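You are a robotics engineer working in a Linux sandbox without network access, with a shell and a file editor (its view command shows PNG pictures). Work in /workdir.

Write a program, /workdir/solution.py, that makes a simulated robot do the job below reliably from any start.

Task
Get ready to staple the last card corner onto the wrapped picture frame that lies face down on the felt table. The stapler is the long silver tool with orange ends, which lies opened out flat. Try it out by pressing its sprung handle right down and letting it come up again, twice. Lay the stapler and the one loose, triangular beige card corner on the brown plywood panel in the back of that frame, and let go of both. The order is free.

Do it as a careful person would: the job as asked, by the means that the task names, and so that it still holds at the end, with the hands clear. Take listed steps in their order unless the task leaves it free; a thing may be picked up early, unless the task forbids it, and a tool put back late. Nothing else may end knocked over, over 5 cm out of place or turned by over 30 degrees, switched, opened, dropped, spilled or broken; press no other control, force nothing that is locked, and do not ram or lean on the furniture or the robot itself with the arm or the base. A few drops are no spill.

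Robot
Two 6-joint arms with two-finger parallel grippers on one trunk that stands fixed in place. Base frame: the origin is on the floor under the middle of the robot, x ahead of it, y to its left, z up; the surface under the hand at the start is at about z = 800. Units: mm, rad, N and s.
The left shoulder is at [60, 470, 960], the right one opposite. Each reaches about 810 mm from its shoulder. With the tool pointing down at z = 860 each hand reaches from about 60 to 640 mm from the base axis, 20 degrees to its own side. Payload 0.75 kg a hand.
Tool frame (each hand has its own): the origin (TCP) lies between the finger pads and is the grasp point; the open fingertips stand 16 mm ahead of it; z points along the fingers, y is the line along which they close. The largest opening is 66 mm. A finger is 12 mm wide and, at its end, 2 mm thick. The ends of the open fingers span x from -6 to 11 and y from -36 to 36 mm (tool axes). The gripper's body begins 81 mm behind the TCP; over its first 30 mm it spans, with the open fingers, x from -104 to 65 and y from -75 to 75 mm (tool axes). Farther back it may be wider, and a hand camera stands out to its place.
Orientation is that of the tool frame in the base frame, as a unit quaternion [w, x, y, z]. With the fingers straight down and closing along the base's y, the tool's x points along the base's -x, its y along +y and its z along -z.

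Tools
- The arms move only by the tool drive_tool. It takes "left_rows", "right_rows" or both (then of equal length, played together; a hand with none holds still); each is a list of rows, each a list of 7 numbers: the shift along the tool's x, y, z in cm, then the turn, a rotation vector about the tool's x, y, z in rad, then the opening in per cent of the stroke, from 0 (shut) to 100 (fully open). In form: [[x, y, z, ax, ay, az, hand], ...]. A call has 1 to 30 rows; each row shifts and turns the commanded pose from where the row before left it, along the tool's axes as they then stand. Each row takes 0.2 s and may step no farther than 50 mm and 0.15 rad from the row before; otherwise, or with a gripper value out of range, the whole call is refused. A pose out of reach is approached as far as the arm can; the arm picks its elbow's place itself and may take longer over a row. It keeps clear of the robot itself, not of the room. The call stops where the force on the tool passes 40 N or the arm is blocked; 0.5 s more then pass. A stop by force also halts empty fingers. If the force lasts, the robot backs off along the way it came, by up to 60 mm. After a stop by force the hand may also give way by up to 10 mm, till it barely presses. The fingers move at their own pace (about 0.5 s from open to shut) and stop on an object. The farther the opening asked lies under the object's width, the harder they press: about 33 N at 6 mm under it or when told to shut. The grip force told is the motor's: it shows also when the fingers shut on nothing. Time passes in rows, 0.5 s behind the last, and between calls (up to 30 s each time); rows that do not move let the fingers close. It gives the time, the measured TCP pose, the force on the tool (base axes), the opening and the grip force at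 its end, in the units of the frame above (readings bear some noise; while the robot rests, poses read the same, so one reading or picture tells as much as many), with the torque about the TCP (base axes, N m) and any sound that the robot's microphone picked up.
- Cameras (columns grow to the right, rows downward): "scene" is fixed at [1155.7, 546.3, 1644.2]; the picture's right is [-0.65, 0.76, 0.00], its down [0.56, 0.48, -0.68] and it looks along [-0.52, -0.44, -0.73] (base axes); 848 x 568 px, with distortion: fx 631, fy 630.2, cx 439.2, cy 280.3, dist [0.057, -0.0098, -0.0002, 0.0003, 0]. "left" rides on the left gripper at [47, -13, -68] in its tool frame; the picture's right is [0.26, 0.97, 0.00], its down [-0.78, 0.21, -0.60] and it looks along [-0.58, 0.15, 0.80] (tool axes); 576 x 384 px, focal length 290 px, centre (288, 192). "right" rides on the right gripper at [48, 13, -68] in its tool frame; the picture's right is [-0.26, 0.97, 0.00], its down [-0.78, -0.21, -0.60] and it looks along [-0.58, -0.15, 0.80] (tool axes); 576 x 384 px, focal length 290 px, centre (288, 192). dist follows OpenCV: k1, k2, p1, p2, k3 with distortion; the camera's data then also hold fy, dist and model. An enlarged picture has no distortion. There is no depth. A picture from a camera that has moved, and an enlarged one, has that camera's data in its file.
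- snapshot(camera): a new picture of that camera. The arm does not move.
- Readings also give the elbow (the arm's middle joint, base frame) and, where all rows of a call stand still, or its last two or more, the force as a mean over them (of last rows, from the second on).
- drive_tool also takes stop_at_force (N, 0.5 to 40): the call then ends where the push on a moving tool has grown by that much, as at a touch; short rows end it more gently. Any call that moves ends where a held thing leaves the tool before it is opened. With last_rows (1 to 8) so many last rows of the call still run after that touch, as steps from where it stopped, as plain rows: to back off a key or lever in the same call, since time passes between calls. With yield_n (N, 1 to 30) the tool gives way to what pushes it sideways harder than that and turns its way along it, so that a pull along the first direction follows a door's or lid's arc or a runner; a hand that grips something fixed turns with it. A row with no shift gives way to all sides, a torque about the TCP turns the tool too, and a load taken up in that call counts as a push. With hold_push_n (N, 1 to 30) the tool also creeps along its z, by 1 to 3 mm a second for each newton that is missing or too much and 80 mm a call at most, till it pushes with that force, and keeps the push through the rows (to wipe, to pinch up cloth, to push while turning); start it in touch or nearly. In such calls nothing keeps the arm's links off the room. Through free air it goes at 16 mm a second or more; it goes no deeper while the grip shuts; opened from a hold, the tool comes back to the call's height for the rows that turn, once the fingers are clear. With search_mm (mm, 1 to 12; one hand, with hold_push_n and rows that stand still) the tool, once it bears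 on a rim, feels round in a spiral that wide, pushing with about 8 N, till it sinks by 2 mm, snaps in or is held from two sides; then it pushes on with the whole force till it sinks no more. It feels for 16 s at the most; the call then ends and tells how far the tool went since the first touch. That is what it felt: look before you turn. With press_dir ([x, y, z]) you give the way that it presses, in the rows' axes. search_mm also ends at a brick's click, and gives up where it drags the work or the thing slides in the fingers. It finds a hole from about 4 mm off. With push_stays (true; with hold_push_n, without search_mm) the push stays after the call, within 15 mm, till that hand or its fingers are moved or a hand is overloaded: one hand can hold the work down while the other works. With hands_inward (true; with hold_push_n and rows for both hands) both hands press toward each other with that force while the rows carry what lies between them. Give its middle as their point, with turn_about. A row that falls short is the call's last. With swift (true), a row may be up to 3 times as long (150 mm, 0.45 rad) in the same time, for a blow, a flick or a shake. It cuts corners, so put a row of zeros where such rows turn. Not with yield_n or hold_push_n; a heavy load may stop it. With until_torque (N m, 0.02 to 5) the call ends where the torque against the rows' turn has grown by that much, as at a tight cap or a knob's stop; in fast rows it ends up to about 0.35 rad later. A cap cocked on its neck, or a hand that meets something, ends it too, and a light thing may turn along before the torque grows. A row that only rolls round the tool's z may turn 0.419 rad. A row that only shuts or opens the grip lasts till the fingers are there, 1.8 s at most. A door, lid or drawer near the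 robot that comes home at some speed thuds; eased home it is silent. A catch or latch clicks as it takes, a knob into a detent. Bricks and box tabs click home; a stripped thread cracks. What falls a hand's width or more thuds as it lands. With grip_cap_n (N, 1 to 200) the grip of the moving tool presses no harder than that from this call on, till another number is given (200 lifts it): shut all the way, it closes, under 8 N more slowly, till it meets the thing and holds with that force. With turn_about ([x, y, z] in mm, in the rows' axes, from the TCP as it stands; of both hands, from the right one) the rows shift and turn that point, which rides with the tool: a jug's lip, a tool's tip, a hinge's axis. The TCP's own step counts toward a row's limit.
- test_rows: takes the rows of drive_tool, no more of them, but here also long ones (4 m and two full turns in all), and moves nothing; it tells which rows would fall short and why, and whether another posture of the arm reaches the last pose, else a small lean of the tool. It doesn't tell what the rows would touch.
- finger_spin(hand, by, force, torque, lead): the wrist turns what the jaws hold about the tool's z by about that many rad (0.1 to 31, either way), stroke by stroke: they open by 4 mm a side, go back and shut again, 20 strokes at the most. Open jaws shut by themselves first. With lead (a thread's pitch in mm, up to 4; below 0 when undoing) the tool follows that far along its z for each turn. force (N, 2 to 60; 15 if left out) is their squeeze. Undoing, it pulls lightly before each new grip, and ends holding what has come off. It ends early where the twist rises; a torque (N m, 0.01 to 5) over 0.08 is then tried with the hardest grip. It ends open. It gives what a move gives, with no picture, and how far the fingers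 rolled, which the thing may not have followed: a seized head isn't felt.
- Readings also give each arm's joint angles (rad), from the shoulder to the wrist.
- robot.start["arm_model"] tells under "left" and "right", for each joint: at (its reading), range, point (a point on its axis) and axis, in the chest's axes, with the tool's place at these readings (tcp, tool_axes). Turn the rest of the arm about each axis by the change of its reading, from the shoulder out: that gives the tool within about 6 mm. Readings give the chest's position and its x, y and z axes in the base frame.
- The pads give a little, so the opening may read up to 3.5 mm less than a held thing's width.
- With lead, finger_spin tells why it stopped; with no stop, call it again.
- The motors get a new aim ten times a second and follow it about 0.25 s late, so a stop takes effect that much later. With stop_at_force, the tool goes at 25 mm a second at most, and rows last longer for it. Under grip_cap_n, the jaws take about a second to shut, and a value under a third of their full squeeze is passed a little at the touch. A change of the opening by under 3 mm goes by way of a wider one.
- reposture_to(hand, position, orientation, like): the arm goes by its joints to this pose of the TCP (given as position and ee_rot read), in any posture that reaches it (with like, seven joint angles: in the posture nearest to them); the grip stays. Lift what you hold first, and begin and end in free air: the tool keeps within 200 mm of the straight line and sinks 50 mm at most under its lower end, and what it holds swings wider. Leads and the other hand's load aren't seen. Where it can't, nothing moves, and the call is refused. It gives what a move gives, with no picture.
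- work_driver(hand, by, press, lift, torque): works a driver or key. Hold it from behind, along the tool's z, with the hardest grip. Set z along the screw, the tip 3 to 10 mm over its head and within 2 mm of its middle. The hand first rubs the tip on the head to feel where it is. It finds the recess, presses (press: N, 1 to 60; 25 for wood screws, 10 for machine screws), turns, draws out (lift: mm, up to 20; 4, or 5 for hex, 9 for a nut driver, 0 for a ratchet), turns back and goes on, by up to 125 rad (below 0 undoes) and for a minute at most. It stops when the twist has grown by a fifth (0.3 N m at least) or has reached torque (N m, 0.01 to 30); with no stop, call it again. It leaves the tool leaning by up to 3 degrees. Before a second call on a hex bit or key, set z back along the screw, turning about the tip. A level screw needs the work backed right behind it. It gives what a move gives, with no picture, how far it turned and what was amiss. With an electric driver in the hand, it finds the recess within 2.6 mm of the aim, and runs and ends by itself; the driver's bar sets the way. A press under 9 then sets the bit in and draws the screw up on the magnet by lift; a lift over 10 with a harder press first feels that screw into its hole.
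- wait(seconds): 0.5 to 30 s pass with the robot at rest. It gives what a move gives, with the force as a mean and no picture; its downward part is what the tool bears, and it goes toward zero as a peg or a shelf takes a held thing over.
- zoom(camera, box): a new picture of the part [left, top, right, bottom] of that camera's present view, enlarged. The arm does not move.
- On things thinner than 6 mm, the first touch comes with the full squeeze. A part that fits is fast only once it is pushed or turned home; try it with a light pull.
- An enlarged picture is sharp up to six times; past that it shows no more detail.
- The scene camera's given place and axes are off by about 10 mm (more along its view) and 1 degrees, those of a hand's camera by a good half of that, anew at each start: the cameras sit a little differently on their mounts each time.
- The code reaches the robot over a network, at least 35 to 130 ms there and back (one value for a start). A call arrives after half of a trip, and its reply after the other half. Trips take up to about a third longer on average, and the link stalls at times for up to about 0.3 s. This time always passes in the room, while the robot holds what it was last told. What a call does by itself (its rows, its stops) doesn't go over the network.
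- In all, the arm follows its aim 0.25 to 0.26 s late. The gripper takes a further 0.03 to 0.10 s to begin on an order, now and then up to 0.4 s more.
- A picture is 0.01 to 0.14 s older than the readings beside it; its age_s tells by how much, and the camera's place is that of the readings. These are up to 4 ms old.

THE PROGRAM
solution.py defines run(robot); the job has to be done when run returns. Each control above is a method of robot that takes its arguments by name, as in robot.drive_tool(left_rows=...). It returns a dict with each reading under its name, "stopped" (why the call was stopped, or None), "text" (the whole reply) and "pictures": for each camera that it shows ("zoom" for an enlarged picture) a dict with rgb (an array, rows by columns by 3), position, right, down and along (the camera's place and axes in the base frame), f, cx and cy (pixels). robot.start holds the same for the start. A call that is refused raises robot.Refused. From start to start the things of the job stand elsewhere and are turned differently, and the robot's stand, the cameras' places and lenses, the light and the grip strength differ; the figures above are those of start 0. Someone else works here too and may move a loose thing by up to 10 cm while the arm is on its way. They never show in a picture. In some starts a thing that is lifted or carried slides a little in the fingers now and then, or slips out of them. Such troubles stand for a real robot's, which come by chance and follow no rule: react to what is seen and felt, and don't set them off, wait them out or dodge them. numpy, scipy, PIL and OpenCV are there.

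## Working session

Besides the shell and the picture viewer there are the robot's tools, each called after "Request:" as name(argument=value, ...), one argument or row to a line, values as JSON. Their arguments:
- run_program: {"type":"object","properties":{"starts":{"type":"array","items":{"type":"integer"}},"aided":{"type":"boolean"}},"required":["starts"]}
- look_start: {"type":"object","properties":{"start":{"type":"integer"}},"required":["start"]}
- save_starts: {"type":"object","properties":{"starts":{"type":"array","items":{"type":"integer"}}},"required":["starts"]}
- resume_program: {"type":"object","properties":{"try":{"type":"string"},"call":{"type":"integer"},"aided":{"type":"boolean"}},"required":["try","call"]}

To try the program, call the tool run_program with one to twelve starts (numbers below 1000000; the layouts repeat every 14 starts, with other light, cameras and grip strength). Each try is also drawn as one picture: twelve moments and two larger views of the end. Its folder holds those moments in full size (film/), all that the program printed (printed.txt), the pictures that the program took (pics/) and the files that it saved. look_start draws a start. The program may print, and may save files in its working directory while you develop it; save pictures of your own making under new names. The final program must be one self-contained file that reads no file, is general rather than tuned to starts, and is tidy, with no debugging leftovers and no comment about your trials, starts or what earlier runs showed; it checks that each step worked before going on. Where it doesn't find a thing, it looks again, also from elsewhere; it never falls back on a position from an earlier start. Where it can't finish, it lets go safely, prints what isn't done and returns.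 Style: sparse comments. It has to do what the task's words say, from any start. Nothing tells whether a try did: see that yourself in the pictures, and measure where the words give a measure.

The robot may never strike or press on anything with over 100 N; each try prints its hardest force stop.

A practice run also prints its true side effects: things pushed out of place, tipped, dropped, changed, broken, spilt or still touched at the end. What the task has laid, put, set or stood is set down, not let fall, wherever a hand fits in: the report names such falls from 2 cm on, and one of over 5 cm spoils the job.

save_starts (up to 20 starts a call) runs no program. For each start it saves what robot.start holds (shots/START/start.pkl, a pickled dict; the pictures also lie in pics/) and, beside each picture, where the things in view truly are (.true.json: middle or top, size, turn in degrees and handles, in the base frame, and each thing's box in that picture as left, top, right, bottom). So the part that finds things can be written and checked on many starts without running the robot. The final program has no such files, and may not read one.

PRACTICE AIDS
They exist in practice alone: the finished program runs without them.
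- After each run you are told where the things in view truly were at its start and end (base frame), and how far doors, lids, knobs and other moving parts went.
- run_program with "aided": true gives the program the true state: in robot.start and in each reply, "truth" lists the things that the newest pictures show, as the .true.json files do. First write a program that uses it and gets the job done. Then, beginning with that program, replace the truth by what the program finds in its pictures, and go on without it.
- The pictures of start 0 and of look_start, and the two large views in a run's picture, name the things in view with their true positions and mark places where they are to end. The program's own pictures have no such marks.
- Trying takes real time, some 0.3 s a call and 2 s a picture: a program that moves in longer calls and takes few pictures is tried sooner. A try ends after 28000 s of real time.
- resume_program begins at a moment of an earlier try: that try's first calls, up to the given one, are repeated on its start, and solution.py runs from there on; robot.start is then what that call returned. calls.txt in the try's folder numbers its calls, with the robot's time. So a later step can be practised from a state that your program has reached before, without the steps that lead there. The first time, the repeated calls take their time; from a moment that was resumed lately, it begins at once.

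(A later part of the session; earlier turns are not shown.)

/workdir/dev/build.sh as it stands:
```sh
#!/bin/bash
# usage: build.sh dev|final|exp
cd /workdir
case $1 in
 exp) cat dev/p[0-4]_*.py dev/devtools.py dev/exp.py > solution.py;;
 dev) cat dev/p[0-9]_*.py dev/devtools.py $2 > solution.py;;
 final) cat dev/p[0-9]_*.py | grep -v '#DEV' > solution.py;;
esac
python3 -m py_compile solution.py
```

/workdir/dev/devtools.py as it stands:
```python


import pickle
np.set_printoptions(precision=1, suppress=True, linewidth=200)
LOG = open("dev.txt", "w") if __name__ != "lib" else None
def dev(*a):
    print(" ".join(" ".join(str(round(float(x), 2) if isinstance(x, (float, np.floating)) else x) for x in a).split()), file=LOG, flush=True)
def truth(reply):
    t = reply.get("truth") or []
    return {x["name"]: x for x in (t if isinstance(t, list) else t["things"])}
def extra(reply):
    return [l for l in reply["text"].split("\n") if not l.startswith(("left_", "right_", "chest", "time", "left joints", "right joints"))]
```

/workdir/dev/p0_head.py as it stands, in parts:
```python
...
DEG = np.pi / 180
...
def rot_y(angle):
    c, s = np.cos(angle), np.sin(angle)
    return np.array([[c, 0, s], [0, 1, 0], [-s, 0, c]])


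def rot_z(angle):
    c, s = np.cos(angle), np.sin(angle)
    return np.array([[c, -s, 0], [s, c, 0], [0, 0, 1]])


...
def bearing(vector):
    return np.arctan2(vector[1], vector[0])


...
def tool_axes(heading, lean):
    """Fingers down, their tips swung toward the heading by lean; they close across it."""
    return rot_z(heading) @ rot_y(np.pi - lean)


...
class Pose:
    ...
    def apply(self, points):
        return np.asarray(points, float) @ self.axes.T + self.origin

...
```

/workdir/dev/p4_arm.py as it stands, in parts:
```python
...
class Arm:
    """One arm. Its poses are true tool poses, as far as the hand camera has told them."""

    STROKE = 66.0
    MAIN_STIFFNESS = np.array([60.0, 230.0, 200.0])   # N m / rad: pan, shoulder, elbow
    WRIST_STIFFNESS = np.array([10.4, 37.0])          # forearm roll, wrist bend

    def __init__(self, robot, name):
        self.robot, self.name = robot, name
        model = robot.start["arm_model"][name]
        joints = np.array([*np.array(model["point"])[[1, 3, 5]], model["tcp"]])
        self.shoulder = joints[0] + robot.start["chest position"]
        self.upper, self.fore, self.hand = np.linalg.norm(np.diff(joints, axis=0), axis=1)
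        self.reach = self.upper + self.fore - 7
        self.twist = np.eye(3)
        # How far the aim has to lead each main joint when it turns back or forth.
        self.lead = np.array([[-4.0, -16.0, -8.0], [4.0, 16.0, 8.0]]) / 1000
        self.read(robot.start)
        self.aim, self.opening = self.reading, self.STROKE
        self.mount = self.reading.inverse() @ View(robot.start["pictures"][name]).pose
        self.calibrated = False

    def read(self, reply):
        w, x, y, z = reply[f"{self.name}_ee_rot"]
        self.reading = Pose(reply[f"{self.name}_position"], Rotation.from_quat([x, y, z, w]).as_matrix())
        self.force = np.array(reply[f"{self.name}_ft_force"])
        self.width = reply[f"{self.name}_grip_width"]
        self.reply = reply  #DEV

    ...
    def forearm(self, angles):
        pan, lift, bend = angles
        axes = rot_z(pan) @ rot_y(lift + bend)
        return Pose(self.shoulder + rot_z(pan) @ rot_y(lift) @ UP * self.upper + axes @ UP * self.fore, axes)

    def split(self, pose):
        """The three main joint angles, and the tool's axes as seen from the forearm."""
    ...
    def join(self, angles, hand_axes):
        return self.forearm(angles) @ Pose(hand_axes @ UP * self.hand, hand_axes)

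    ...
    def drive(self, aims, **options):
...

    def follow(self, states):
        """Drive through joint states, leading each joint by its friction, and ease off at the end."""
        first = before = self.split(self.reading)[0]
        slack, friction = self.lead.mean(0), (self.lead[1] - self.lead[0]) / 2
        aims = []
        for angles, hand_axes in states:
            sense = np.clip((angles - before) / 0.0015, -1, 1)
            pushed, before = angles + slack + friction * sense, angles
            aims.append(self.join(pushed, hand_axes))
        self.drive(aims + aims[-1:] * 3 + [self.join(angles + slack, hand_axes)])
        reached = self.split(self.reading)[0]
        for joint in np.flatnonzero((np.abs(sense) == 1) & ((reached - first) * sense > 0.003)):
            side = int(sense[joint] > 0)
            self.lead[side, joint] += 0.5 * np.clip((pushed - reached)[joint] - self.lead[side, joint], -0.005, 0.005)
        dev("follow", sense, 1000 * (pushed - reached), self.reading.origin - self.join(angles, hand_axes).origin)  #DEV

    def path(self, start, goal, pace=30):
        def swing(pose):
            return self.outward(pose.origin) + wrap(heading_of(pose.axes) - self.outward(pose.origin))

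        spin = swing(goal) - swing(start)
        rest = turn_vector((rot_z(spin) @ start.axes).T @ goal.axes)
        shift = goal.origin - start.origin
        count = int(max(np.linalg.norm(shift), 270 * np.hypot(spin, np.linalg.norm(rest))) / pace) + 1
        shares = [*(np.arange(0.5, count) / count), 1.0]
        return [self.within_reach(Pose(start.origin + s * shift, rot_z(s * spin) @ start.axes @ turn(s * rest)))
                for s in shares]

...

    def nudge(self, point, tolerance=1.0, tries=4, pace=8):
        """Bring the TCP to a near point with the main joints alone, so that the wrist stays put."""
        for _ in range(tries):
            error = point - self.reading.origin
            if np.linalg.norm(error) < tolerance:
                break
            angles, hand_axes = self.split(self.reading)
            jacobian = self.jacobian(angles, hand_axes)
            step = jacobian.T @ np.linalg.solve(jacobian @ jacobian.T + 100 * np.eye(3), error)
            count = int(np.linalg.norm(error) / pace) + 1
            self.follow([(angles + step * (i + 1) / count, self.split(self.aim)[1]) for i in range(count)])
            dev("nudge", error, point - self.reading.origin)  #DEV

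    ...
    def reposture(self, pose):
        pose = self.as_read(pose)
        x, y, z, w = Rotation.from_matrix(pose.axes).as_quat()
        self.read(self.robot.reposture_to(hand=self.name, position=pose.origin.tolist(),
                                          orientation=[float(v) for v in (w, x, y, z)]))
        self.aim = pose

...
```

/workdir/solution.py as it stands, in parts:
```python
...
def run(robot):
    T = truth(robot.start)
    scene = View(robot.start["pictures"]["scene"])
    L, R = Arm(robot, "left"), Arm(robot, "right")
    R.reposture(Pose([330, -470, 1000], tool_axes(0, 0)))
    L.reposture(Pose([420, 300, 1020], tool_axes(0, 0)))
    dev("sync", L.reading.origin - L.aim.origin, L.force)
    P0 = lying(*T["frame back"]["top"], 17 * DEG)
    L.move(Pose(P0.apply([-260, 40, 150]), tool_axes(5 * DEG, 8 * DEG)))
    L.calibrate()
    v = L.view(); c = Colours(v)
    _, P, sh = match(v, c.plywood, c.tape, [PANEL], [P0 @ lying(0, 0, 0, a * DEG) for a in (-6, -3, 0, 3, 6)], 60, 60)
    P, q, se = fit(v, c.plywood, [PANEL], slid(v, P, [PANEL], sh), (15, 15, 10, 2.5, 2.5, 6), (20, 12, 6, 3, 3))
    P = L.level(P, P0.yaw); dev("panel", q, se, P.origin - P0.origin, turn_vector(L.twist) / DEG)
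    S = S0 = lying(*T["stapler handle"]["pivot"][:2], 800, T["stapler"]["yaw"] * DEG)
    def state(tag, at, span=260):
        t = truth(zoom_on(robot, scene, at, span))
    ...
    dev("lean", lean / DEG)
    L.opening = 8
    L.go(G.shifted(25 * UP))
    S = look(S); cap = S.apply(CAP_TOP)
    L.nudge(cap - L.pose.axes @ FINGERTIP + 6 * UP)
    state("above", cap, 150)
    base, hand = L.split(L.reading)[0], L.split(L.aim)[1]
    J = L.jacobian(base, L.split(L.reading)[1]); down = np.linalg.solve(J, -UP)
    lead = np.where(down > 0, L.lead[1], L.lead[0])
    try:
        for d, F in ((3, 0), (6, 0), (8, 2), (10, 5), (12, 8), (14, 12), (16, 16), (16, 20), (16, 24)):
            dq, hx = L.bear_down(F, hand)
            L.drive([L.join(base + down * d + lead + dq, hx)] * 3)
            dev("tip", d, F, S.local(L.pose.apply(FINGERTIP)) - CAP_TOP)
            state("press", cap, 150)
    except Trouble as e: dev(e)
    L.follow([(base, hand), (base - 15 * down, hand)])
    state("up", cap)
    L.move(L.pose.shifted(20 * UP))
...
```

View /workdir/start0/pics/000_scene.png

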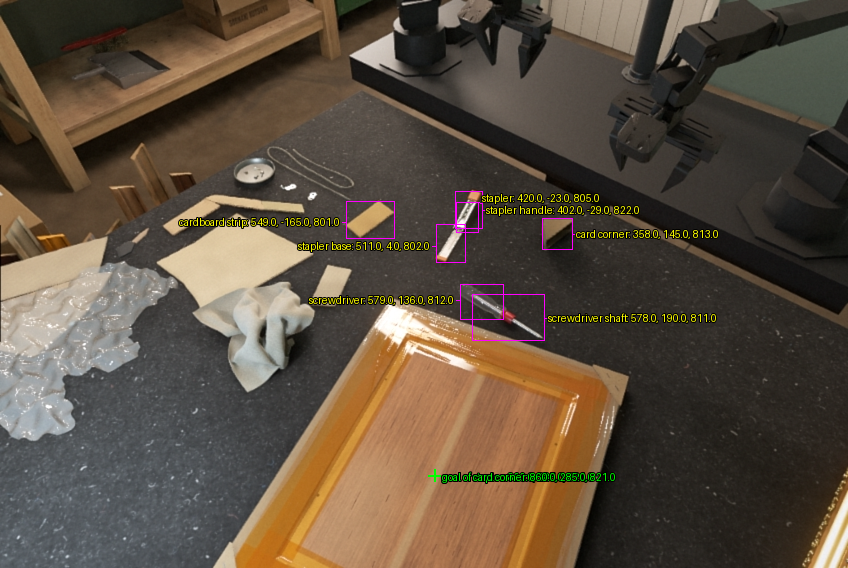

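```bash
cd /workdir; cat runs/005_start3/dev.txt | cut -c1-260 | head -80; cat dev/kin.py; cat dev/sysid.py | head -60
```

```text
sync [-1.3 -0.8 -0.1] [ 1.6 -0.4 5.9]
follow [ 0.9 1. -1. ] [ 1.5 1.4 -21. ] [ -1. 1.8 -12.6]
calib 0.95 [ 2.8 -2.1 -10.9]
panel 0.67 0.78 [-5.7 -4.8 -4.4] [-1.9 -0.9 -2.1]
follow [-1. 0.6 1. ] [ -1.9 -20.5 0.1] [ -3.5 2.3 -16.4]
stapler 0.98 1.0 [-3.1 0. 1.5] 0.24 [-1.9 -0.5 -2.1]
lean 0.0
follow [-0.5 1. 1. ] [-1.6 -2.4 -2.9] [ -3. 2.9 -10.2]
follow [ 0.2 -1. -1. ] [ 1.5 -31.2 -13.3] [-1.5 1.6 -8.4]
nudge [ 3. -2.9 10.2] [ 1.1 -2. 8.3]
follow [-0.3 -1. -0.8] [ -2. -32.1 -7.6] [ 0.2 0.9 -7.4]
nudge [ 1.1 -2. 8.3] [ 0. -1. 7.3]
follow [-0.8 -1. 1. ] [ -3.2 -31.3 -1.8] [-1.9 2.4 -8.9]
nudge [ 0. -1. 7.3] [ 2.1 -2.5 8.9]
follow [-0.1 -1. -1. ] [ -1. -30.5 -12.1] [-0.5 0.6 -7.3]
nudge [ 2.1 -2.5 8.9] [ 0.3 -0.7 7.2]
stapler 0.0 0.85 [9.3 5.2 7.7] 0.24 [-1.9 -0.5 -2.1]
follow [ 1. 1. -1.] [ 1.4 -6.5 -12. ] [-0.2 2. -8.8]
nudge [12.9 4.4 -5.6] [ 0.3 -3.2 8.9]
follow [-1. -1. -0.7] [ -4.3 -32.6 -4.1] [ 0.5 0.5 -6.8]
nudge [ 0.3 -3.2 8.9] [-0.3 -0.8 6.8]
follow [-1. -1. 1.] [ -0.7 -31.1 1.8] [-0.9 -0.4 -7.4]
nudge [-0.3 -0.8 6.8] [1. 0.4 7.4]
follow [ 1. -1. 1.] [ 3.4 -31.8 3.8] [-0.6 0.5 -7.3]
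nudge [1. 0.4 7.4] [ 1.4 -1. 7.3]
above [407.8 105.6 850.7] [ 3.6 -3.3 1.3] 7.8 {'handle': ([441.0, 171.0, 822.0], -0.0), 'tapler': ([448.0, 154.0, 805.0], 0), 'corner': ([312.0, 29.0, 813.0], 0), 'r base': ([487.0, 67.0, 802.0], 0.0)} []
tip 3 0 [ 3.2 1. -11. ]
press [406.5 105.7 840.8] [-11.6 12.5 1.2] 7.8 {'handle': ([441.0, 171.0, 822.0], -0.0), 'tapler': ([448.0, 154.0, 805.0], 0), 'corner': ([312.0, 29.0, 813.0], 0), 'r base': ([487.0, 67.0, 802.0], 0.0)} []
tip 6 0 [ 3.2 0.9 -13.4]
press [406.6 105.8 838.4] [-10.3 11.5 2.9] 7.8 {'handle': ([441.0, 171.0, 822.0], -0.0), 'tapler': ([448.0, 154.0, 805.0], 0), 'corner': ([312.0, 29.0, 813.0], 0), 'r base': ([487.0, 67.0, 802.0], 0.0)} []
tip 8 2 [ 3.3 1. -17.8]
press [406.5 105.7 834. ] [-9.2 9.4 3. ] 7.8 {'handle': ([441.0, 171.0, 822.0], -0.0), 'tapler': ([448.0, 154.0, 805.0], 0), 'corner': ([312.0, 29.0, 813.0], 0), 'r base': ([487.0, 67.0, 802.0], 0.0)} []
tip 10 5 [ 5.3 0.8 -24.1]
press [405.3 107.1 827.6] [-6.8 6.4 3.2] 7.8 {'handle': ([441.0, 171.0, 822.0], -0.0), 'tapler': ([448.0, 154.0, 805.0], 0), 'corner': ([312.0, 29.0, 813.0], 0), 'r base': ([487.0, 67.0, 802.0], 0.0)} []
tip 12 8 [ 6.8 0.4 -30. ]
press [404.6 108.2 821.7] [-5.3 4.1 4.7] 7.8 {'handle': ([441.0, 171.0, 822.0], -0.0), 'tapler': ([448.0, 154.0, 805.0], 0), 'corner': ([312.0, 29.0, 813.0], 0), 'r base': ([487.0, 67.0, 802.0], 0.0)} []
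tip 14 12 [ 8.5 0.2 -34.9]
press [403.6 109.4 816.7] [-1.6 1.4 9.4] 7.8 {'handle': ([441.0, 171.0, 822.0], -0.0), 'tapler': ([448.0, 154.0, 805.0], 0), 'corner': ([312.0, 29.0, 813.0], 0), 'r base': ([487.0, 67.0, 802.0], 0.0)} []
tip 16 16 [ 8.5 0.1 -35. ]
press [403.6 109.4 816.6] [-1.6 2.5 14.6] 7.8 {'handle': ([441.0, 171.0, 822.0], -0.0), 'tapler': ([448.0, 154.0, 805.0], 0), 'corner': ([312.0, 29.0, 813.0], 0), 'r base': ([487.0, 67.0, 802.0], 0.0)} []
tip 16 20 [ 8.5 0.1 -35.1]
press [403.6 109.4 816.5] [-9.3 7.1 16.3] 7.8 {'handle': ([441.0, 171.0, 822.0], -0.0), 'tapler': ([448.0, 154.0, 805.0], 0), 'corner': ([312.0, 29.0, 813.0], 0), 'r base': ([487.0, 67.0, 802.0], 0.0)} []
tip 16 24 [ 8.4 0.1 -35.2]
press [403.7 109.4 816.4] [-3.7 2.4 22.9] 7.8 {'handle': ([441.0, 171.0, 822.0], -0.0), 'tapler': ([448.0, 154.0, 805.0], 0), 'corner': ([312.0, 29.0, 813.0], 0), 'r base': ([487.0, 67.0, 802.0], 0.0)} []
follow [ 0. -1. 1.] [ -1.1 -50.9 7.2] [ -0.7 1.6 -15.9]
up [406.6 107.3 849.8] [ 3.5 -4. -3.8] 7.8 {'handle': ([441.0, 171.0, 822.0], -0.0), 'tapler': ([448.0, 154.0, 805.0], 0), 'corner': ([312.0, 29.0, 813.0], 0), 'r base': ([487.0, 67.0, 802.0], 0.0)} []
follow [ 0. -1. -1.] [ -0.6 -42.7 -6.7] [ 0. 0.5 -10.7]
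follow [-0. -1. 1.] [ -3.4 -49.9 4. ] [ -1.1 3.7 -17.7]
follow [-0.7 -1. -0.2] [ -3. -49.3 -4.3] [ -1.5 2.9 -16.1]
nudge [ 1.1 -3.7 17.7] [ 1. -2.9 15.7]
follow [-0.5 -1. 0. ] [ -2.8 -46.1 -5.4] [ -1.6 2. -13.3]
nudge [ 1. -2.9 15.7] [ 1.4 -1.9 13. ]
follow [-0.2 -1. -0.1] [ -0.7 -48.6 -3.2] [ -0.8 2.3 -12.6]
nudge [ 1.4 -1.9 13. ] [ 0.5 -3.3 12.8]
follow [-1. -1. -0.6] [ -4.9 -47. -9.5] [ -1.4 2. -12.4]
nudge [ 0.5 -3.3 12.8] [ 1.8 -1.5 12.2]
follow [-0.3 1. 1. ] [-2.2 -4.9 2.7] [-0.6 2.3 -7.8]
follow [-0.7 -1. -0.3] [ -3.2 -38.6 -7.6] [-1.5 2.1 -7.9]
nudge [ 0.6 -2.3 7.8] [ 1.6 -2.1 7.9]
follow [-0.2 -1. -0.9] [ 0.4 -37.8 -9.3] [-0.7 2. -6.9]
nudge [ 1.6 -2.1 7.9] [ 0.2 -2.5 6.8]
follow [-1. -1. -0.9] [ -2.2 -37.3 -11.9] [-1.3 2.6 -7.6]
nudge [ 0.2 -2.5 6.8] [ 1.9 -1.6 7.3]
follow [ 0.3 -1. -1. ] [ 0.8 -37.7 -10.1] [-0.8 1.2 -6.6]
nudge [ 1.9 -1.6 7.3] [ 1.1 -0.7 6.4]
follow [ 0.4 1. -1. ] [-0.4 -5.3 -9.8] [-0.8 2.5 -6.8]
nudge [ 1.1 -0.7 -5.6] [ 1. -2.7 6.9]
follow [-1. -1. -1.] [ -3.9 -36. -8.6] [ 0.1 1.7 -5.4]
nudge [ 1. -2.7 6.9] [-0.3 -1.1 4.9]
follow [-1. -1. 1.] [ -1.1 -36.1 0.6] [-2. 1.2 -6.5]
nudge [-0.3 -1.1 4.9] [ 1.9 -1. 6.3]
follow [ 0.8 -1. -1. ] [ 2.5 -35.8 -11.2] [-1.8 0.2 -5.8]
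nudge [ 1.9 -1. 6.3] [ 1.7 -0.5 5.8]
down [445.6 69.8 821.9] [ 2.7 -3.4 0.1] 49.6 {'handle': ([441.0, 171.0, 822.0], -0.0), 'tapler': ([448.0, 154.0, 805.0], 0), 'corner': ([312.0, 29.0, 813.0], 0), 'r base': ([487.0, 67.0, 802.0], 0.0)} []
gripped [445.3 70.2 821.5] [ 7.1 -6.3 -0.9] 0.0 {'handle': ([441.0, 171.0, 822.0], -0.0), 'tapler': ([448.0, 154.0, 805.0], 0), 'corner': ([312.0, 29.0, 813.0], 0), 'r base': ([487.0, 67.0, 802.0], 0.0)} []
follow [ 0. -1. -1.] [ 0.8 -48.6 -12.6] [ -2.8 1.9 -13.3]
follow [ 0.4 -1. -0.2] [ 2.9 -51.7 -4.9] [ -2. 1.5 -12.5]
nudge [ 2.8 -1.9 13.3] [ 2.3 -2.5 12.9]
follow [-0.1 -1. -0.4] [ 0.2 -47.2 -9.1] [ -1.9 2.1 -11. ]
nudge [ 2.3 -2.5 12.9] [ 2.5 -2. 11. ]
import numpy as np, pickle
from scipy.spatial.transform import Rotation as Rot
def rz(a): c,s=np.cos(a),np.sin(a); return np.array([[c,-s,0],[s,c,0],[0,0,1.]])
def ry(a): c,s=np.cos(a),np.sin(a); return np.array([[c,0,s],[0,1.,0],[-s,0,c]])
def pose(r,h):
    q=r[h+'_ee_rot']
    return np.array(r[h+'_position'],float), Rot.from_quat([q[1],q[2],q[3],q[0]]).as_matrix()
def joints(r,h): return np.delete(np.array(r[h+'_joint angles']),2)
def rows_to(p0,R0,p1,R1,g,step=35,turn=0.12):
    rv=Rot.from_matrix(R0.T@R1).as_rotvec()
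    n=int(max(1,np.ceil(np.linalg.norm(p1-p0)/step),np.ceil(np.linalg.norm(rv)/turn)))
    rows=[];R=R0
    for i in range(n):
        rows.append([*map(float,R.T@(p1-p0)/n/10),*map(float,rv/n),g])
        R=R@Rot.from_rotvec(rv/n).as_matrix()
    return rows
def ori(yaw,tilt): return rz(np.radians(yaw))@ry(np.radians(180-tilt))
UP=np.array([59.5,0,300.]);L2=300.;L3=199.7
def fk(h,q):
    s=-1 if h=='left' else 1
    A=rz(s*q[0]);R=A@ry(q[1]+q[2])@rz(s*q[3])@ry(q[4])@rz(s*q[5])
    return np.array([60,-470*s,960])+A@(ry(q[1])@UP+ry(q[1]+q[2])@[0,0,L2])+R[:,2]*L3,R
def jac(h,q):
    p,R=fk(h,q);J=np.zeros((6,6))
    for i in range(6):
        d=np.zeros(6);d[i]=1e-5;p1,R1=fk(h,q+d)
        J[:3,i]=(p1-p)/1e-5;J[3:,i]=Rot.from_matrix(R1@R.T).as_rotvec()/1e-5
    return J
def ik(h,p,R):
    s=-1 if h=='left' else 1
    w=p-R[:,2]*L3-np.array([60,-470*s,960]);a=np.arctan2(w[1],w[0]);d=np.linalg.norm(w)
    L1=np.linalg.norm(UP);off=np.arctan2(UP[0],UP[2])
    b=np.arccos(np.clip((d*d-L1*L1-L2*L2)/(2*L1*L2),-1,1))
    q2=np.arctan2(np.hypot(w[0],w[1]),w[2])-np.arctan2(L2*np.sin(b),L1+L2*np.cos(b))-off
    q3=b+off
    M=(rz(a)@ry(q2+q3)).T@R
    return np.array([s*a,q2,q3,s*np.arctan2(M[1,2],M[0,2]),np.arccos(M[2,2]),s*np.arctan2(M[2,1],-M[2,0])])
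import pickle,sys,numpy as np
sys.path.insert(0,'dev')
from kin import *
np.set_printoptions(precision=2,suppress=True,linewidth=200)
def te(p,R,r):
    q=joints(r,'left');J=jac('left',q);J[:3]/=1000
    pm,Rm=pose(r,'left');J[:3]-=np.cross(J[3:].T,Rm[:,2]*.2).T
    return np.r_[J[:3,:3].T@r['left_ft_force'],J[3:,3:].T@r['left_moment']],ik('left',pm,Rm)-ik('left',p,R),fk('left',q)[0]-pm
L=pickle.load(open('runs/003_start0/log.pkl','rb'))
D=[te(*l[1:]) for l in L[:44]]
T=np.array([d[0] for d in D]);E=np.array([d[1] for d in D]);F=np.array([d[2] for d in D])
print('fk err',F.mean(0),F.std(0))
for j in range(6):
    a=np.polyfit(E[:,j],T[:,j],1);print(j,a,np.std(T[:,j]-np.polyval(a,E[:,j])),T[:40,j].min(),T[:40,j].max())
for s in (1,2,3,4,5,6,7,9):
    L=[l for l in pickle.load(open(f'runs/004_start{s}/log.pkl','rb')) if l[0]=='go']
    D=[te(*l[1:]) for l in L];T=np.array([d[0] for d in D]);E=np.array([d[1] for d in D]);F=np.array([d[2] for d in D])
    print(s,'K',np.array([np.polyfit(E[:,j],T[:,j],1)[0] for j in range(6)]).round(),'tau',T.min(0),T.max(0),'e',(1000*E.min(0)).round()[:3],(1000*E.max(0)).round()[:3],abs(F).max(0),[l[3]['left_grip_width'] for l in L[:3]],[l[3]['stopped'] for l in L if l[3]['stopped']])
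L=pickle.load(open('runs/003_start0/log.pkl','rb'))
for l in L[38:45]:
    t,e,_=te(*l[1:]);print(t,(e*1000).round())
```

```bash
cd /workdir; cp dev/exp.py dev/exp_old1.py; cat > dev/exp.py <<'EOF'


def six(L, pose):
    a, ax = L.split(pose)
    return np.r_[a, bearing(ax[:, 2]), np.arccos(ax[2, 2]), np.arctan2(ax[2, 1], -ax[2, 0])]
def unsix(L, q):
    return L.join(q[:3], rot_z(q[3]) @ rot_y(q[4]) @ rot_z(q[5]))

def run(robot):
    L, R = Arm(robot, "left"), Arm(robot, "right")
    log = []
    def note(tag):
        log.append((tag, six(L, L.aim), six(L, L.reading), L.force, np.array(L.reply["left_moment"]), L.reply["time"], np.array(L.reply["left_joint angles"])))
    note("start")
    L.drive([L.aim] * 2); note("still")
    R.reposture(Pose([330, -470, 1000], tool_axes(0, 0)))
    for k, (p, h, lean) in enumerate((([330, 200, 900], -45, 0), ([430, 60, 900], -45, 10), ([700, 300, 900], -15, 32))):
        P = Pose(p, tool_axes(h * DEG, lean * DEG))
        if k == 0: L.reposture(P); note("rep")
        else: L.drive([P] * 3); note("drv")
        L.drive([L.aim] * 2); note("still")
        q = six(L, P); amp = np.array([15, 40, 25, 60, 40, 40]) / 1000
        for s in [*np.linspace(0, 1, 5), *np.linspace(1, -1, 13), *np.linspace(-1, 1, 13), -1, 1, -1, 0.5, -.5, 0]:
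            L.drive([unsix(L, q + s * amp * [1, -1, 1, 1, 1, 1])] * 2); note(k)
    pickle.dump(log, open("log.pkl", "wb"))
EOF
dev/build.sh exp
```

```text
(no output)
```

Request:
run_program(
  starts=[3,8,10],
  aided=true,
)

```text
start 3: the program ran to its end; ended at 125 s after 119 calls; force stops 0; side effects: none; picture: runs/006_start3/film.png
truly, at the start (base frame, mm): stapler handle middle [408.0, 92.0, 822.0], turned to -0.0 degrees (shut 0.0, open 8.0); stapler middle [422.0, 80.0, 805.0], turned 137.0 degrees; frame back top [860.0, 285.0, 821.0], turned -73.0 degrees; card corner middle [312.0, 29.0, 813.0], turned 170.0 degrees; stapler base middle [491.0, 14.0, 802.0], turned to 0.0 degrees (shut 170.0, open 0.0); cardboard strip middle [549.0, -165.0, 801.0], turned -90.0 degrees; screwdriver middle [579.0, 136.0, 812.0], turned 3.0 degrees; screwdriver shaft middle [578.0, 190.0, 811.0], turned 3.0 degrees; picture hanger middle [580.0, -299.0, 807.0], turned 30.0 degrees; hanging cord middle [522.0, -367.0, 802.0]; cardboard strip middle [720.0, -93.0, 801.0], turned -90.0 degrees; picture hanger middle [591.0, -357.0, 807.0], turned -15.0 degrees
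truly, at the end (base frame, mm): stapler handle middle [408.0, 92.0, 822.0], turned to -0.0 degrees (shut 0.0, open 8.0); stapler middle [422.0, 80.0, 805.0], turned 137.0 degrees; frame back top [860.0, 285.0, 821.0], turned -73.0 degrees; card corner middle [312.0, 29.0, 813.0], turned 170.0 degrees; screwdriver shaft middle [578.0, 190.0, 811.0], turned 3.0 degrees; wrapped picture frame middle [860.0, 285.0, 813.0], turned -73.0 degrees; screwdriver middle [579.0, 136.0, 812.0], turned 3.0 degrees; hanging cord middle [522.0, -367.0, 802.0]; wood screw middle [596.0, -448.0, 806.0], turned 25.0 degrees; wood screw middle [602.0, -427.0, 806.0], turned -50.0 degrees; screw tin middle [608.0, -442.0, 807.0], turned -90.0 degrees; wood screw middle [613.0, -430.0, 806.0], turned 102.0 degrees; picture hanger middle [591.0, -357.0, 807.0], turned -15.0 degrees; wood screw middle [620.0, -460.0, 806.0], turned -179.0 degrees; stapler base middle [491.0, 14.0, 802.0], turned to 0.0 degrees (shut 170.0, open 0.0); picture hanger middle [580.0, -299.0, 807.0], turned 30.0 degrees
truly, parts that move: stapler handle turns from 0 (shut) to 8 (open) degrees: -0 at the start, -0 to -0 on the way, -0 at the end; stapler base turns from 170 (shut) to 0 (open) degrees: 0 at the start, 0 to 0 on the way, 0 at the end

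start 8: the program ran to its end; ended at 119 s after 119 calls; force stops 0; side effects: none; picture: runs/006_start8/film.png
truly, at the start (base frame, mm): stapler handle middle [436.0, 73.0, 822.0], turned to -0.0 degrees (shut 0.0, open 8.0); stapler middle [445.0, 90.0, 805.0], turned -117.0 degrees; frame back top [860.0, 285.0, 821.0], turned -73.0 degrees; card corner middle [353.0, -35.0, 813.0], turned -120.0 degrees; cardboard strip middle [549.0, -165.0, 801.0], turned -90.0 degrees; stapler base middle [487.0, 176.0, 802.0], turned to 0.0 degrees (shut 170.0, open 0.0); screwdriver shaft middle [578.0, 190.0, 811.0], turned 3.0 degrees; screwdriver middle [579.0, 136.0, 812.0], turned 3.0 degrees; picture hanger middle [580.0, -299.0, 807.0], turned 30.0 degrees; hanging cord middle [522.0, -367.0, 802.0]; cardboard strip middle [720.0, -93.0, 801.0], turned -90.0 degrees; picture hanger middle [591.0, -357.0, 807.0], turned -15.0 degrees
truly, at the end (base frame, mm): stapler handle middle [436.0, 73.0, 822.0], turned to -0.0 degrees (shut 0.0, open 8.0); stapler middle [445.0, 90.0, 805.0], turned -117.0 degrees; frame back top [860.0, 285.0, 821.0], turned -73.0 degrees; card corner middle [353.0, -35.0, 813.0], turned -120.0 degrees; screwdriver shaft middle [578.0, 190.0, 811.0], turned 3.0 degrees; wrapped picture frame middle [860.0, 285.0, 813.0], turned -73.0 degrees; screwdriver middle [579.0, 136.0, 812.0], turned 3.0 degrees; stapler base middle [487.0, 176.0, 802.0], turned to 0.0 degrees (shut 170.0, open 0.0); hanging cord middle [522.0, -367.0, 802.0]; wood screw middle [596.0, -448.0, 806.0], turned 25.0 degrees; wood screw middle [602.0, -427.0, 806.0], turned -50.0 degrees; screw tin middle [608.0, -442.0, 807.0], turned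 -90.0 degrees; wood screw middle [613.0, -430.0, 806.0], turned 102.0 degrees; picture hanger middle [591.0, -357.0, 807.0], turned -15.0 degrees; wood screw middle [620.0, -460.0, 806.0], turned -179.0 degrees; picture hanger middle [580.0, -299.0, 807.0], turned 30.0 degrees
truly, parts that move: stapler handle turns from 0 (shut) to 8 (open) degrees: -0 at the start, -0 to -0 on the way, -0 at the end; stapler base turns from 170 (shut) to 0 (open) degrees: 0 at the start, 0 to 0 on the way, 0 at the end

start 10: the program ran to its end; ended at 122 s after 119 calls; force stops 0; side effects: none; picture: runs/006_start10/film.png
truly, at the start (base frame, mm): stapler handle middle [493.0, -6.0, 822.0], turned to -0.0 degrees (shut 0.0, open 8.0); stapler middle [484.0, 11.0, 805.0], turned -63.0 degrees; frame back top [860.0, 285.0, 821.0], turned -73.0 degrees; card corner middle [337.0, 63.0, 813.0], turned 115.0 degrees; stapler base middle [442.0, 97.0, 802.0], turned to 0.0 degrees (shut 170.0, open 0.0); cardboard strip middle [549.0, -165.0, 801.0], turned -90.0 degrees; screwdriver shaft middle [578.0, 191.0, 811.0], turned 3.0 degrees; screwdriver middle [579.0, 136.0, 812.0], turned 3.0 degrees; picture hanger middle [580.0, -299.0, 807.0], turned 30.0 degrees; hanging cord middle [522.0, -367.0, 802.0]; cardboard strip middle [720.0, -93.0, 801.0], turned -90.0 degrees; picture hanger middle [591.0, -357.0, 807.0], turned -15.0 degrees
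truly, at the end (base frame, mm): stapler handle middle [551.0, -36.0, 822.0], turned to -0.0 degrees (shut 0.0, open 8.0); stapler middle [540.0, -21.0, 805.0], turned -54.0 degrees; frame back top [860.0, 285.0, 821.0], turned -73.0 degrees; card corner middle [337.0, 63.0, 813.0], turned 115.0 degrees; screwdriver shaft middle [578.0, 191.0, 811.0], turned 3.0 degrees; wrapped picture frame middle [860.0, 285.0, 813.0], turned -73.0 degrees; screwdriver middle [579.0, 136.0, 812.0], turned 3.0 degrees; hanging cord middle [522.0, -367.0, 802.0]; stapler base middle [483.0, 56.0, 802.0], turned to 0.0 degrees (shut 170.0, open 0.0); wood screw middle [596.0, -448.0, 806.0], turned 25.0 degrees; wood screw middle [602.0, -427.0, 806.0], turned -50.0 degrees; screw tin middle [608.0, -442.0, 807.0], turned -90.0 degrees; wood screw middle [613.0, -430.0, 806.0], turned 102.0 degrees; picture hanger middle [591.0, -357.0, 807.0], turned -15.0 degrees; wood screw middle [620.0, -460.0, 806.0], turned -179.0 degrees; picture hanger middle [580.0, -299.0, 807.0], turned 30.0 degrees
truly, parts that move: stapler handle turns from 0 (shut) to 8 (open) degrees: -0 at the start, -0 to -0 on the way, -0 at the end; stapler base turns from 170 (shut) to 0 (open) degrees: 0 at the start, 0 to 0 on the way, 0 at the end
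```

```bash
cd /workdir; python3 -c "import matplotlib; print(matplotlib.__version__)"; cat > dev/t5.py <<'EOF'
import pickle,numpy as np
np.set_printoptions(precision=1,suppress=True,linewidth=200)
L=pickle.load(open('runs/006_start3/log.pkl','rb'))
q0=None
for tag,a,r,f,m,t,j in L[:4]+L[41:80]:
    if isinstance(tag,str): q0=a
    print(tag,(1000*(a-q0)).round()[1:2],(1000*(r-q0)).round(),(1000*(a-r)).round(),f,t)
EOF
python3 dev/t5.py
```

```text
start [0.] [0. 0. 0. 0. 0. 0.] [0. 0. 0. 0. 0. 0.] [ 0.1 -0.1  0.2] 0.0
still [0.] [ 0. -0.  0. -0. -0. -2.] [-0.  0. -0.  0.  0.  2.] [ 2.2 -2.1  1.7] 1.0
rep [0.] [-2.  2. -4. -2.  6. -3.] [ 2. -2.  4.  2. -6.  3.] [ 0.5 -3.   7. ] 4.6
still [0.] [-2.  3. -2. -2.  3. -2.] [ 2. -3.  2.  2. -3.  2.] [-1.  -2.4  6.4] 5.6
drv [0.] [ 0.  4. 18.  3. -6. -2.] [ -0.  -4. -18.  -3.   6.   2.] [-14.5  17.   -1.1] 45.1
still [0.] [-1.  3. 18.  4. -8. -3.] [  1.  -3. -18.  -4.   8.   3.] [-13.4  15.3  -0.7] 46.1
1 [0.] [-1.  4. 17.  4. -7. -3.] [  1.  -4. -17.  -4.   7.   3.] [-11.7  14.5  -0.4] 47.1
1 [-10.] [-0.  3. 15. 13.  3.  5.] [  4. -13.  -8.   2.   7.   5.] [-1.4  1.2  1. ] 48.1
1 [-20.] [ 4.  3. 17. 27.  9. 16.] [  4. -23.  -4.   3.  11.   4.] [ 6.7 -8.1 -0.1] 49.1
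1 [-30.] [ 9.  3. 17. 39. 28. 28.] [  2. -33.   2.   6.   2.   2.] [ 6.6 -9.  -1.2] 50.1
1 [-40.] [10.  4. 29. 61. 36. 33.] [  5. -44.  -4.  -1.   4.   7.] [ 14.8 -16.9  -2.3] 51.1
1 [-40.] [10.  3. 30. 61. 36. 33.] [  5. -43.  -5.  -1.   4.   7.] [ 13.9 -15.5  -3.4] 52.1
1 [-33.] [11.  3. 29. 51. 37. 37.] [  1. -36.  -8.  -1.  -4.  -3.] [ 7.  -8.5 -2.1] 53.2
1 [-27.] [11.  2. 30. 41. 26. 29.] [ -1. -29. -13.  -1.   1.  -2.] [ 0.9 -0.4 -1.5] 54.1
1 [-20.] [10.  3. 27. 28. 22. 21.] [ -3. -23. -15.   2.  -2.  -1.] [-5.1  6.6 -2.9] 55.1
1 [-13.] [ 7.  2. 19. 21. 17. 20.] [ -2. -16. -10.  -1.  -4.  -7.] [-7.   8.5 -0.2] 56.1
1 [-7.] [ 4.  1. 19. 14.  7.  9.] [ -2.  -8. -15.  -4.  -0.  -2.] [-11.2  13.4  -0.9] 57.1
1 [0.] [3. 5. 9. 0. 9. 4.] [-3. -5. -9. -0. -9. -4.] [-13.   16.    0.5] 58.2
1 [7.] [ -3.  15.   0.  -7.   7. -10.] [  0.  -9.  -4.  -3. -13.   4.] [-13.5  14.5  -0.5] 59.2
1 [13.] [ -5.  22.  -2. -23.  -8. -10.] [ 0. -9. -7.  3. -5. -4.] [-13.   15.7   0. ] 60.2
1 [20.] [ -7.  31. -11. -24.  -9. -20.] [ -0. -11.  -2.  -6. -11.   0.] [-13.2  16.1  -0.1] 61.1
1 [27.] [ -7.  34. -10. -39. -24. -25.] [-3. -7. -6. -1. -3. -2.] [-9.8 11.8  1.8] 62.1
1 [33.] [-13.  39. -14. -40. -32. -41.] [  0.  -6.  -7. -10.  -1.   7.] [-2.5  3.2  3.1] 63.1
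1 [40.] [-15.  48. -15. -53. -39. -40.] [ -0.  -8. -10.  -7.  -1.  -0.] [-6.2 10.1  2.6] 64.2
1 [40.] [-15.  49. -16. -53. -39. -40.] [-0. -9. -9. -7. -1.  0.] [-6.9  8.9  1.9] 65.2
1 [33.] [-15.  47. -13. -48. -42. -35.] [  2. -14.  -8.  -2.   9.   2.] [-1.9  2.2  1.2] 66.2
1 [27.] [-12.  48. -13. -41. -35. -24.] [  2. -21.  -4.   1.   8.  -2.] [ 2.8 -4.2  0.3] 67.2
1 [20.] [-10.  47.  -9. -33. -26. -26.] [  2. -27.  -3.   3.   6.   6.] [  7.5 -10.    1.1] 68.2
1 [13.] [ -7.  47.  -6. -23. -17. -16.] [  2. -33.  -2.   3.   4.   2.] [ 6.4 -8.4 -0.9] 69.2
1 [7.] [ -6.  48.  -2.  -9. -14.  -9.] [  3. -41.  -3.  -1.   8.   2.] [ 10.7 -14.1  -2. ] 70.2
1 [0.] [-3. 47.  5.  0.  1.  1.] [  3. -47.  -5.  -0.  -1.  -1.] [ 1.4 -2.5 -6.5] 71.2
1 [-7.] [-2. 46.  4. 10. 11.  3.] [  4. -53.  -0.   0.  -4.   4.] [ 13.7 -16.5  -3.1] 72.2
1 [-13.] [ 2. 35. 15. 15.  7. 14.] [  3. -49.  -7.   5.   6.  -0.] [ 17.1 -20.1  -2. ] 73.2
1 [-20.] [ 3. 30. 16. 30. 18. 15.] [  4. -50.  -4.  -0.   2.   5.] [ 17.1 -19.5  -1.6] 74.2
1 [-27.] [10. 26. 17. 34. 26. 30.] [ -0. -52.   0.   6.   1.  -3.] [ 15.4 -18.4  -2.4] 75.3
1 [-33.] [11. 21. 22. 46. 35. 30.] [  2. -55.  -1.   4.  -1.   3.] [ 7.4 -8.7 -6.2] 76.3
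1 [-40.] [11. 14. 21. 60. 40. 36.] [  4. -54.   4.  -0.  -0.   4.] [ 13.7 -15.8  -4.9] 77.3
1 [40.] [-15.  49. -17. -55. -30. -40.] [ -0.  -9.  -8.  -5. -10.  -0.] [-13.6  16.    1. ] 78.5
1 [-40.] [12. 14. 19. 58. 41. 35.] [  3. -54.   6.   2.  -1.   5.] [ 15.2 -18.3  -3.6] 79.8
1 [40.] [-12.  45. -12. -61. -34. -36.] [ -3.  -5. -13.   1.  -6.  -4.] [-13.   15.2   0. ] 81.0
1 [-20.] [10. 34.  9. 25. 16. 25.] [ -2. -54.   3.   5.   4.  -5.] [ 16.4 -17.7  -3.1] 82.0
1 [20.] [ -4.  33.   0. -25. -21. -12.] [ -4. -13. -13.  -5.   1.  -8.] [-6.   7.9  0.2] 83.0
1 [0.] [-2. 34. -3. -3.  5. -1.] [  2. -34.   3.   3.  -5.   1.] [-2.8  2.7 -3.1] 84.0Traceback (most recent call last):
  File "<string>", line 1, in <module>
    import matplotlib; print(matplotlib.__version__)
    ^^^^^^^^^^^^^^^^^
ModuleNotFoundError: No module named 'matplotlib'
```

```bash
cd /workdir; cat > dev/t5.py <<'EOF'
import pickle,numpy as np
np.set_printoptions(precision=1,suppress=True,linewidth=200)
for s in (3,8,10):
  L=pickle.load(open(f'runs/006_start{s}/log.pkl','rb'))
  for k in range(3):
    M=[l for l in L if l[0]==k]
    E=np.array([1000*(l[1]-l[2]) for l in M])
    print(s,k,'q',M[0][1].round(2)*57.3,'\n   neg',E[14:19].mean(0),E[[31,33]].mean(0),'\n   pos',E[27:31].mean(0),E[32],'sd',np.r_[E[14:19]-E[14:19].mean(0),E[27:31]-E[27:31].mean(0)].std(0))
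EOF
python3 dev/t5.py
```

```text
3 0 q [-45.3  22.9  95.7   0.   61.9   0. ] 
   neg [ -2.1  -3.5 -10.2  -2.5  -3.5  -3.9] [ -1.8  -2.3 -15.8  -0.4   0.5  -3.7] 
   pos [  2.3 -37.6   0.7   4.5   0.3   2.6] [  4.9 -41.2  -0.6   5.    9.3   9. ] sd [1.6 1.8 1.6 2.1 3.6 2.3]
3 1 q [-48.1  47.6  55.6   0.6  66.5  -3.4] 
   neg [-0.7 -8.1 -6.7 -6.3 -3.5  1.1] [ -1.6  -7.1 -10.4  -2.1  -7.9  -2.1] 
   pos [  2.5 -52.6  -0.1   2.4   0.3   2.4] [  3.5 -54.3   6.5   1.7  -1.3   5.2] sd [1.4 1.7 2.8 2.7 3.1 3.1]
3 2 q [-14.9  58.4  41.3  -0.   48.1   0. ] 
   neg [-1.5 -9.1 -6.4 -1.  -4.8 -4.2] [  1.5  -2.5 -22.9  -9.3   1.7   4.8] 
   pos [  3.4 -60.3   4.9   2.   -2.1   1.4] [  4.1 -57.3   2.5  -2.8   1.2   8.7] sd [0.4 1.9 2.6 2.5 2.5 3.2]
8 0 q [-45.3  22.3  95.7  -0.   61.9  -0. ] 
   neg [ -0.8  -4.7 -10.3  -3.6  -2.1  -1.3] [ -3.9  -8.3  -5.2  -3.1 -11.6  -5.6] 
   pos [  0.5 -31.4  -2.9   1.    9.4   4.8] [  1.  -34.2   0.4  -0.4   8.1   5.6] sd [1.1 1.  1.7 2.2 2.  2.5]
8 1 q [-48.1  47.6  56.2   0.6  66.5  -3.4] 
   neg [ -0.3  -8.3 -10.1  -8.   -6.5   0.5] [ -2.   -5.6 -14.7  -2.   -2.9  -2.3] 
   pos [  0.6 -46.3  -0.1   3.2   1.6  -0.1] [  0.8 -49.8   6.9   5.4  -2.4  -3.3] sd [0.8 1.2 2.2 1.4 2.9 1.9]
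8 2 q [-14.9  58.4  41.3  -0.   48.1   0. ] 
   neg [ -1.9 -10.2  -8.4  -1.3  -6.9  -2.9] [  0.1 -11.3  -3.8  -3.3  -9.1   1. ] 
   pos [  2.7 -55.2   3.    1.8   0.7   2.1] [  0.9 -58.3  13.3   8.9  -3.7  -0.1] sd [0.5 1.2 2.6 1.4 2.5 2.7]
10 0 q [-45.3  22.9  95.7  -0.   61.9  -0. ] 
   neg [ -1.6  -2.1 -10.6  -4.1  -5.3   0.1] [ -2.9   0.1 -14.4  -4.8  -4.8  -1.4] 
   pos [  2.  -37.8   0.5   4.2   3.8   1.6] [  3.5 -35.7  -3.8   3.2  10.9   2.1] sd [0.9 1.7 2.  2.3 1.6 2.4]
10 1 q [-48.1  47.6  55.6   0.6  66.5  -3.4] 
   neg [ -1.8  -5.2 -10.6  -4.9  -1.9  -0.7] [ -2.5  -4.4 -13.4  -3.3  -4.9  -3.5] 
   pos [  2.6 -51.7   1.9   1.8  -1.3   3.1] [  1.8 -50.6   2.7   6.    0.6   0.4] sd [0.8 1.8 3.2 3.  3.1 2.9]
10 2 q [-14.9  58.4  41.3  -0.   48.1   0. ] 
   neg [-1.3 -8.7 -9.2 -4.3 -6.8 -0.1] [ -1.5  -8.6 -10.3  -4.8  -6.8  -2.1] 
   pos [  3.2 -57.5   0.5   3.8   1.8   4.1] [  2.1 -54.8  -1.2   6.    0.7   3.1] sd [1.1 2.  2.9 3.9 2.2 3.7]
```

```bash
cd /workdir; python3 - <<'EOF'
s=open('dev/p4_arm.py').read()
a=s.index("    def follow(self, states):"); b=s.index("    def path(self")
s=s[:a]+'''    def load(self, angles):
        """Friction grows with the arm's own weight on the shoulder."""
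        return np.array([1.0, (np.hypot(*(self.forearm(angles).origin - self.shoulder)[:2]) + 30) / 540, 1.0])

    def follow(self, states, free=True):
        """Drive through joint states, leading each joint by its friction, and ease off at the end."""
        first = before = self.split(self.reading)[0]
        slack, friction = self.lead.mean(0), (self.lead[1] - self.lead[0]) / 2
        aims, sense = [], np.zeros(3)
        for angles, hand_axes in states:
            moving = np.abs(angles - before) > 0.0015
            sense, before = np.where(moving, np.sign(angles - before), sense), np.where(moving, angles, before)
            pushed = angles + (slack + friction * sense) * self.load(angles)
            aims.append(self.join(pushed, hand_axes))
        self.drive(aims + aims[-1:] * 3 + [self.join(angles + slack * self.load(angles), hand_axes)])
        reached = self.split(self.reading)[0]
        for joint in np.flatnonzero(sense * free):
            stuck = abs(reached - first)[joint] < 0.3 * abs(angles - first)[joint] - 0.002
            self.lead[int(sense[joint] > 0), joint] += (1.0 if stuck else 0.4) * (angles - reached)[joint]
        self.lead = np.clip(self.lead, self.LEAD - self.LEAD_SPREAD, self.LEAD + self.LEAD_SPREAD)
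        dev("follow", sense, 1000 * (angles - reached), self.reading.origin - self.join(angles, hand_axes).origin)  #DEV

'''+s[b:]
s=s.replace('''        # How far the aim has to lead each main joint when it turns back or forth.
        self.lead = np.array([[-4.0, -16.0, -8.0], [4.0, 16.0, 8.0]]) / 1000
''','''        self.lead = self.LEAD.copy()
''')
s=s.replace('''forearm roll, wrist bend
''','''forearm roll, wrist bend
    # How far the aim has to lead each main joint when it turns back (first row) or forth.
    LEAD = np.array([[-1.5, -48.0, -9.0], [2.0, -7.0, 1.0]]) / 1000
    LEAD_SPREAD = np.array([[3.0, 30.0, 7.0], [3.0, 14.0, 7.0]]) / 1000
''')
s=s.replace("tolerance=1.0","tolerance=1.5")
open('dev/p4_arm.py','w').write(s)
s=open('dev/exp_old1.py').read()
s=s.replace('''P0.apply([-260, 40, 150]), tool_axes(5 * DEG, 8 * DEG)''','''[600,230,980], tool_axes(5 * DEG, 5 * DEG)''')
s=s.replace("L.lead[1], L.lead[0])","L.lead[1], L.lead[0]) * L.load(base)")
s=s.replace("(16, 20), (16, 24))","(16, 20), (16, 24), (16, 28))")
open('dev/exp.py','w').write(s)
EOF
dev/build.sh exp
```

```text
(no output)
```

Request:
run_program(
  starts=[8,7],
  aided=true,
)

```text
start 8: the program ran to its end; ended at 73 s after 64 calls; force stops 1, the hardest at 40 N; side effects: none; picture: runs/007_start8/film.png
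truly, at the start (base frame, mm): stapler handle middle [436.0, 73.0, 822.0], turned to -0.0 degrees (shut 0.0, open 8.0); stapler middle [445.0, 90.0, 805.0], turned -117.0 degrees; frame back top [860.0, 285.0, 821.0], turned -73.0 degrees; card corner middle [353.0, -35.0, 813.0], turned -120.0 degrees; cardboard strip middle [549.0, -165.0, 801.0], turned -90.0 degrees; stapler base middle [487.0, 176.0, 802.0], turned to 0.0 degrees (shut 170.0, open 0.0); screwdriver shaft middle [578.0, 190.0, 811.0], turned 3.0 degrees; screwdriver middle [579.0, 136.0, 812.0], turned 3.0 degrees; picture hanger middle [580.0, -299.0, 807.0], turned 30.0 degrees; hanging cord middle [522.0, -367.0, 802.0]; cardboard strip middle [720.0, -93.0, 801.0], turned -90.0 degrees; picture hanger middle [591.0, -357.0, 807.0], turned -15.0 degrees
truly, at the end (base frame, mm): stapler handle middle [434.0, 72.0, 822.0], turned to -0.0 degrees (shut 0.0, open 8.0); stapler middle [443.0, 89.0, 805.0], turned -117.0 degrees; frame back top [860.0, 285.0, 821.0], turned -73.0 degrees; card corner middle [353.0, -35.0, 813.0], turned -120.0 degrees; stapler base middle [487.0, 173.0, 802.0], turned to 0.2 degrees (shut 170.0, open 0.0); screwdriver middle [579.0, 136.0, 812.0], turned 3.0 degrees; screwdriver shaft middle [578.0, 190.0, 811.0], turned 3.0 degrees; hanging cord middle [522.0, -367.0, 802.0]; cardboard strip middle [549.0, -165.0, 801.0], turned -90.0 degrees; wood screw middle [596.0, -448.0, 806.0], turned 25.0 degrees; wood screw middle [602.0, -427.0, 806.0], turned -50.0 degrees; screw tin middle [608.0, -442.0, 807.0], turned -90.0 degrees; wood screw middle [613.0, -430.0, 806.0], turned 102.0 degrees; picture hanger middle [591.0, -357.0, 807.0], turned -15.0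 degrees; cardboard strip middle [720.0, -93.0, 801.0], turned -90.0 degrees; wood screw middle [620.0, -460.0, 806.0], turned -179.0 degrees
truly, parts that move: stapler handle turns from 0 (shut) to 8 (open) degrees: -0 at the start, -0 to 8 on the way, -0 at the end; stapler base turns from 170 (shut) to 0 (open) degrees: 0 at the start, 0 to 0.5 on the way, 0.2 at the end

start 7: the program ran to its end; ended at 90 s after 72 calls; force stops 1, the hardest at 40 N; side effects: none; picture: runs/007_start7/film.png
truly, at the start (base frame, mm): stapler handle middle [481.0, -29.0, 822.0], turned to -0.0 degrees (shut 0.0, open 8.0); stapler middle [465.0, -19.0, 805.0], turned -32.0 degrees; frame back top [860.0, 285.0, 821.0], turned -73.0 degrees; card corner middle [339.0, -34.0, 813.0], turned -44.0 degrees; stapler base middle [384.0, 32.0, 802.0], turned to 0.0 degrees (shut 170.0, open 0.0); cardboard strip middle [549.0, -165.0, 801.0], turned -90.0 degrees; screwdriver middle [579.0, 136.0, 812.0], turned 3.0 degrees; screwdriver shaft middle [578.0, 191.0, 811.0], turned 3.0 degrees; picture hanger middle [580.0, -299.0, 807.0], turned 30.0 degrees; hanging cord middle [522.0, -367.0, 802.0]; cardboard strip middle [720.0, -93.0, 801.0], turned -90.0 degrees
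truly, at the end (base frame, mm): stapler handle middle [481.0, -28.0, 822.0], turned to -0.0 degrees (shut 0.0, open 8.0); stapler middle [466.0, -19.0, 805.0], turned -32.0 degrees; frame back top [860.0, 285.0, 821.0], turned -73.0 degrees; card corner middle [339.0, -34.0, 813.0], turned -44.0 degrees; stapler base middle [384.0, 31.0, 802.0], turned to -0.0 degrees (shut 170.0, open 0.0); cardboard strip middle [549.0, -165.0, 801.0], turned -90.0 degrees; screwdriver middle [579.0, 136.0, 812.0], turned 3.0 degrees; screwdriver shaft middle [578.0, 191.0, 811.0], turned 3.0 degrees; hanging cord middle [522.0, -367.0, 802.0]; cardboard strip middle [720.0, -93.0, 801.0], turned -90.0 degrees; wood screw middle [596.0, -448.0, 806.0], turned 25.0 degrees; wood screw middle [602.0, -427.0, 806.0], turned -50.0 degrees; screw tin middle [608.0, -442.0, 807.0], turned -90.0 degrees; wood screw middle [613.0, -430.0, 806.0], turned 102.0 degrees; picture hanger middle [591.0, -357.0, 807.0], turned -15.0 degrees; rag middle [859.0, -96.0, 825.0], its own corners [[839.0, -54.0, 803.0], [950.0, -27.0, 803.0], [924.0, -188.0, 842.0], [809.0, -121.0, 800.0]], 42% lying open
truly, parts that move: stapler handle turns from 0 (shut) to 8 (open) degrees: -0 at the start, -0 to 8 on the way, -0 at the end; stapler base turns from 170 (shut) to 0 (open) degrees: 0 at the start, 0 to 0.5 on the way, -0 at the end
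```

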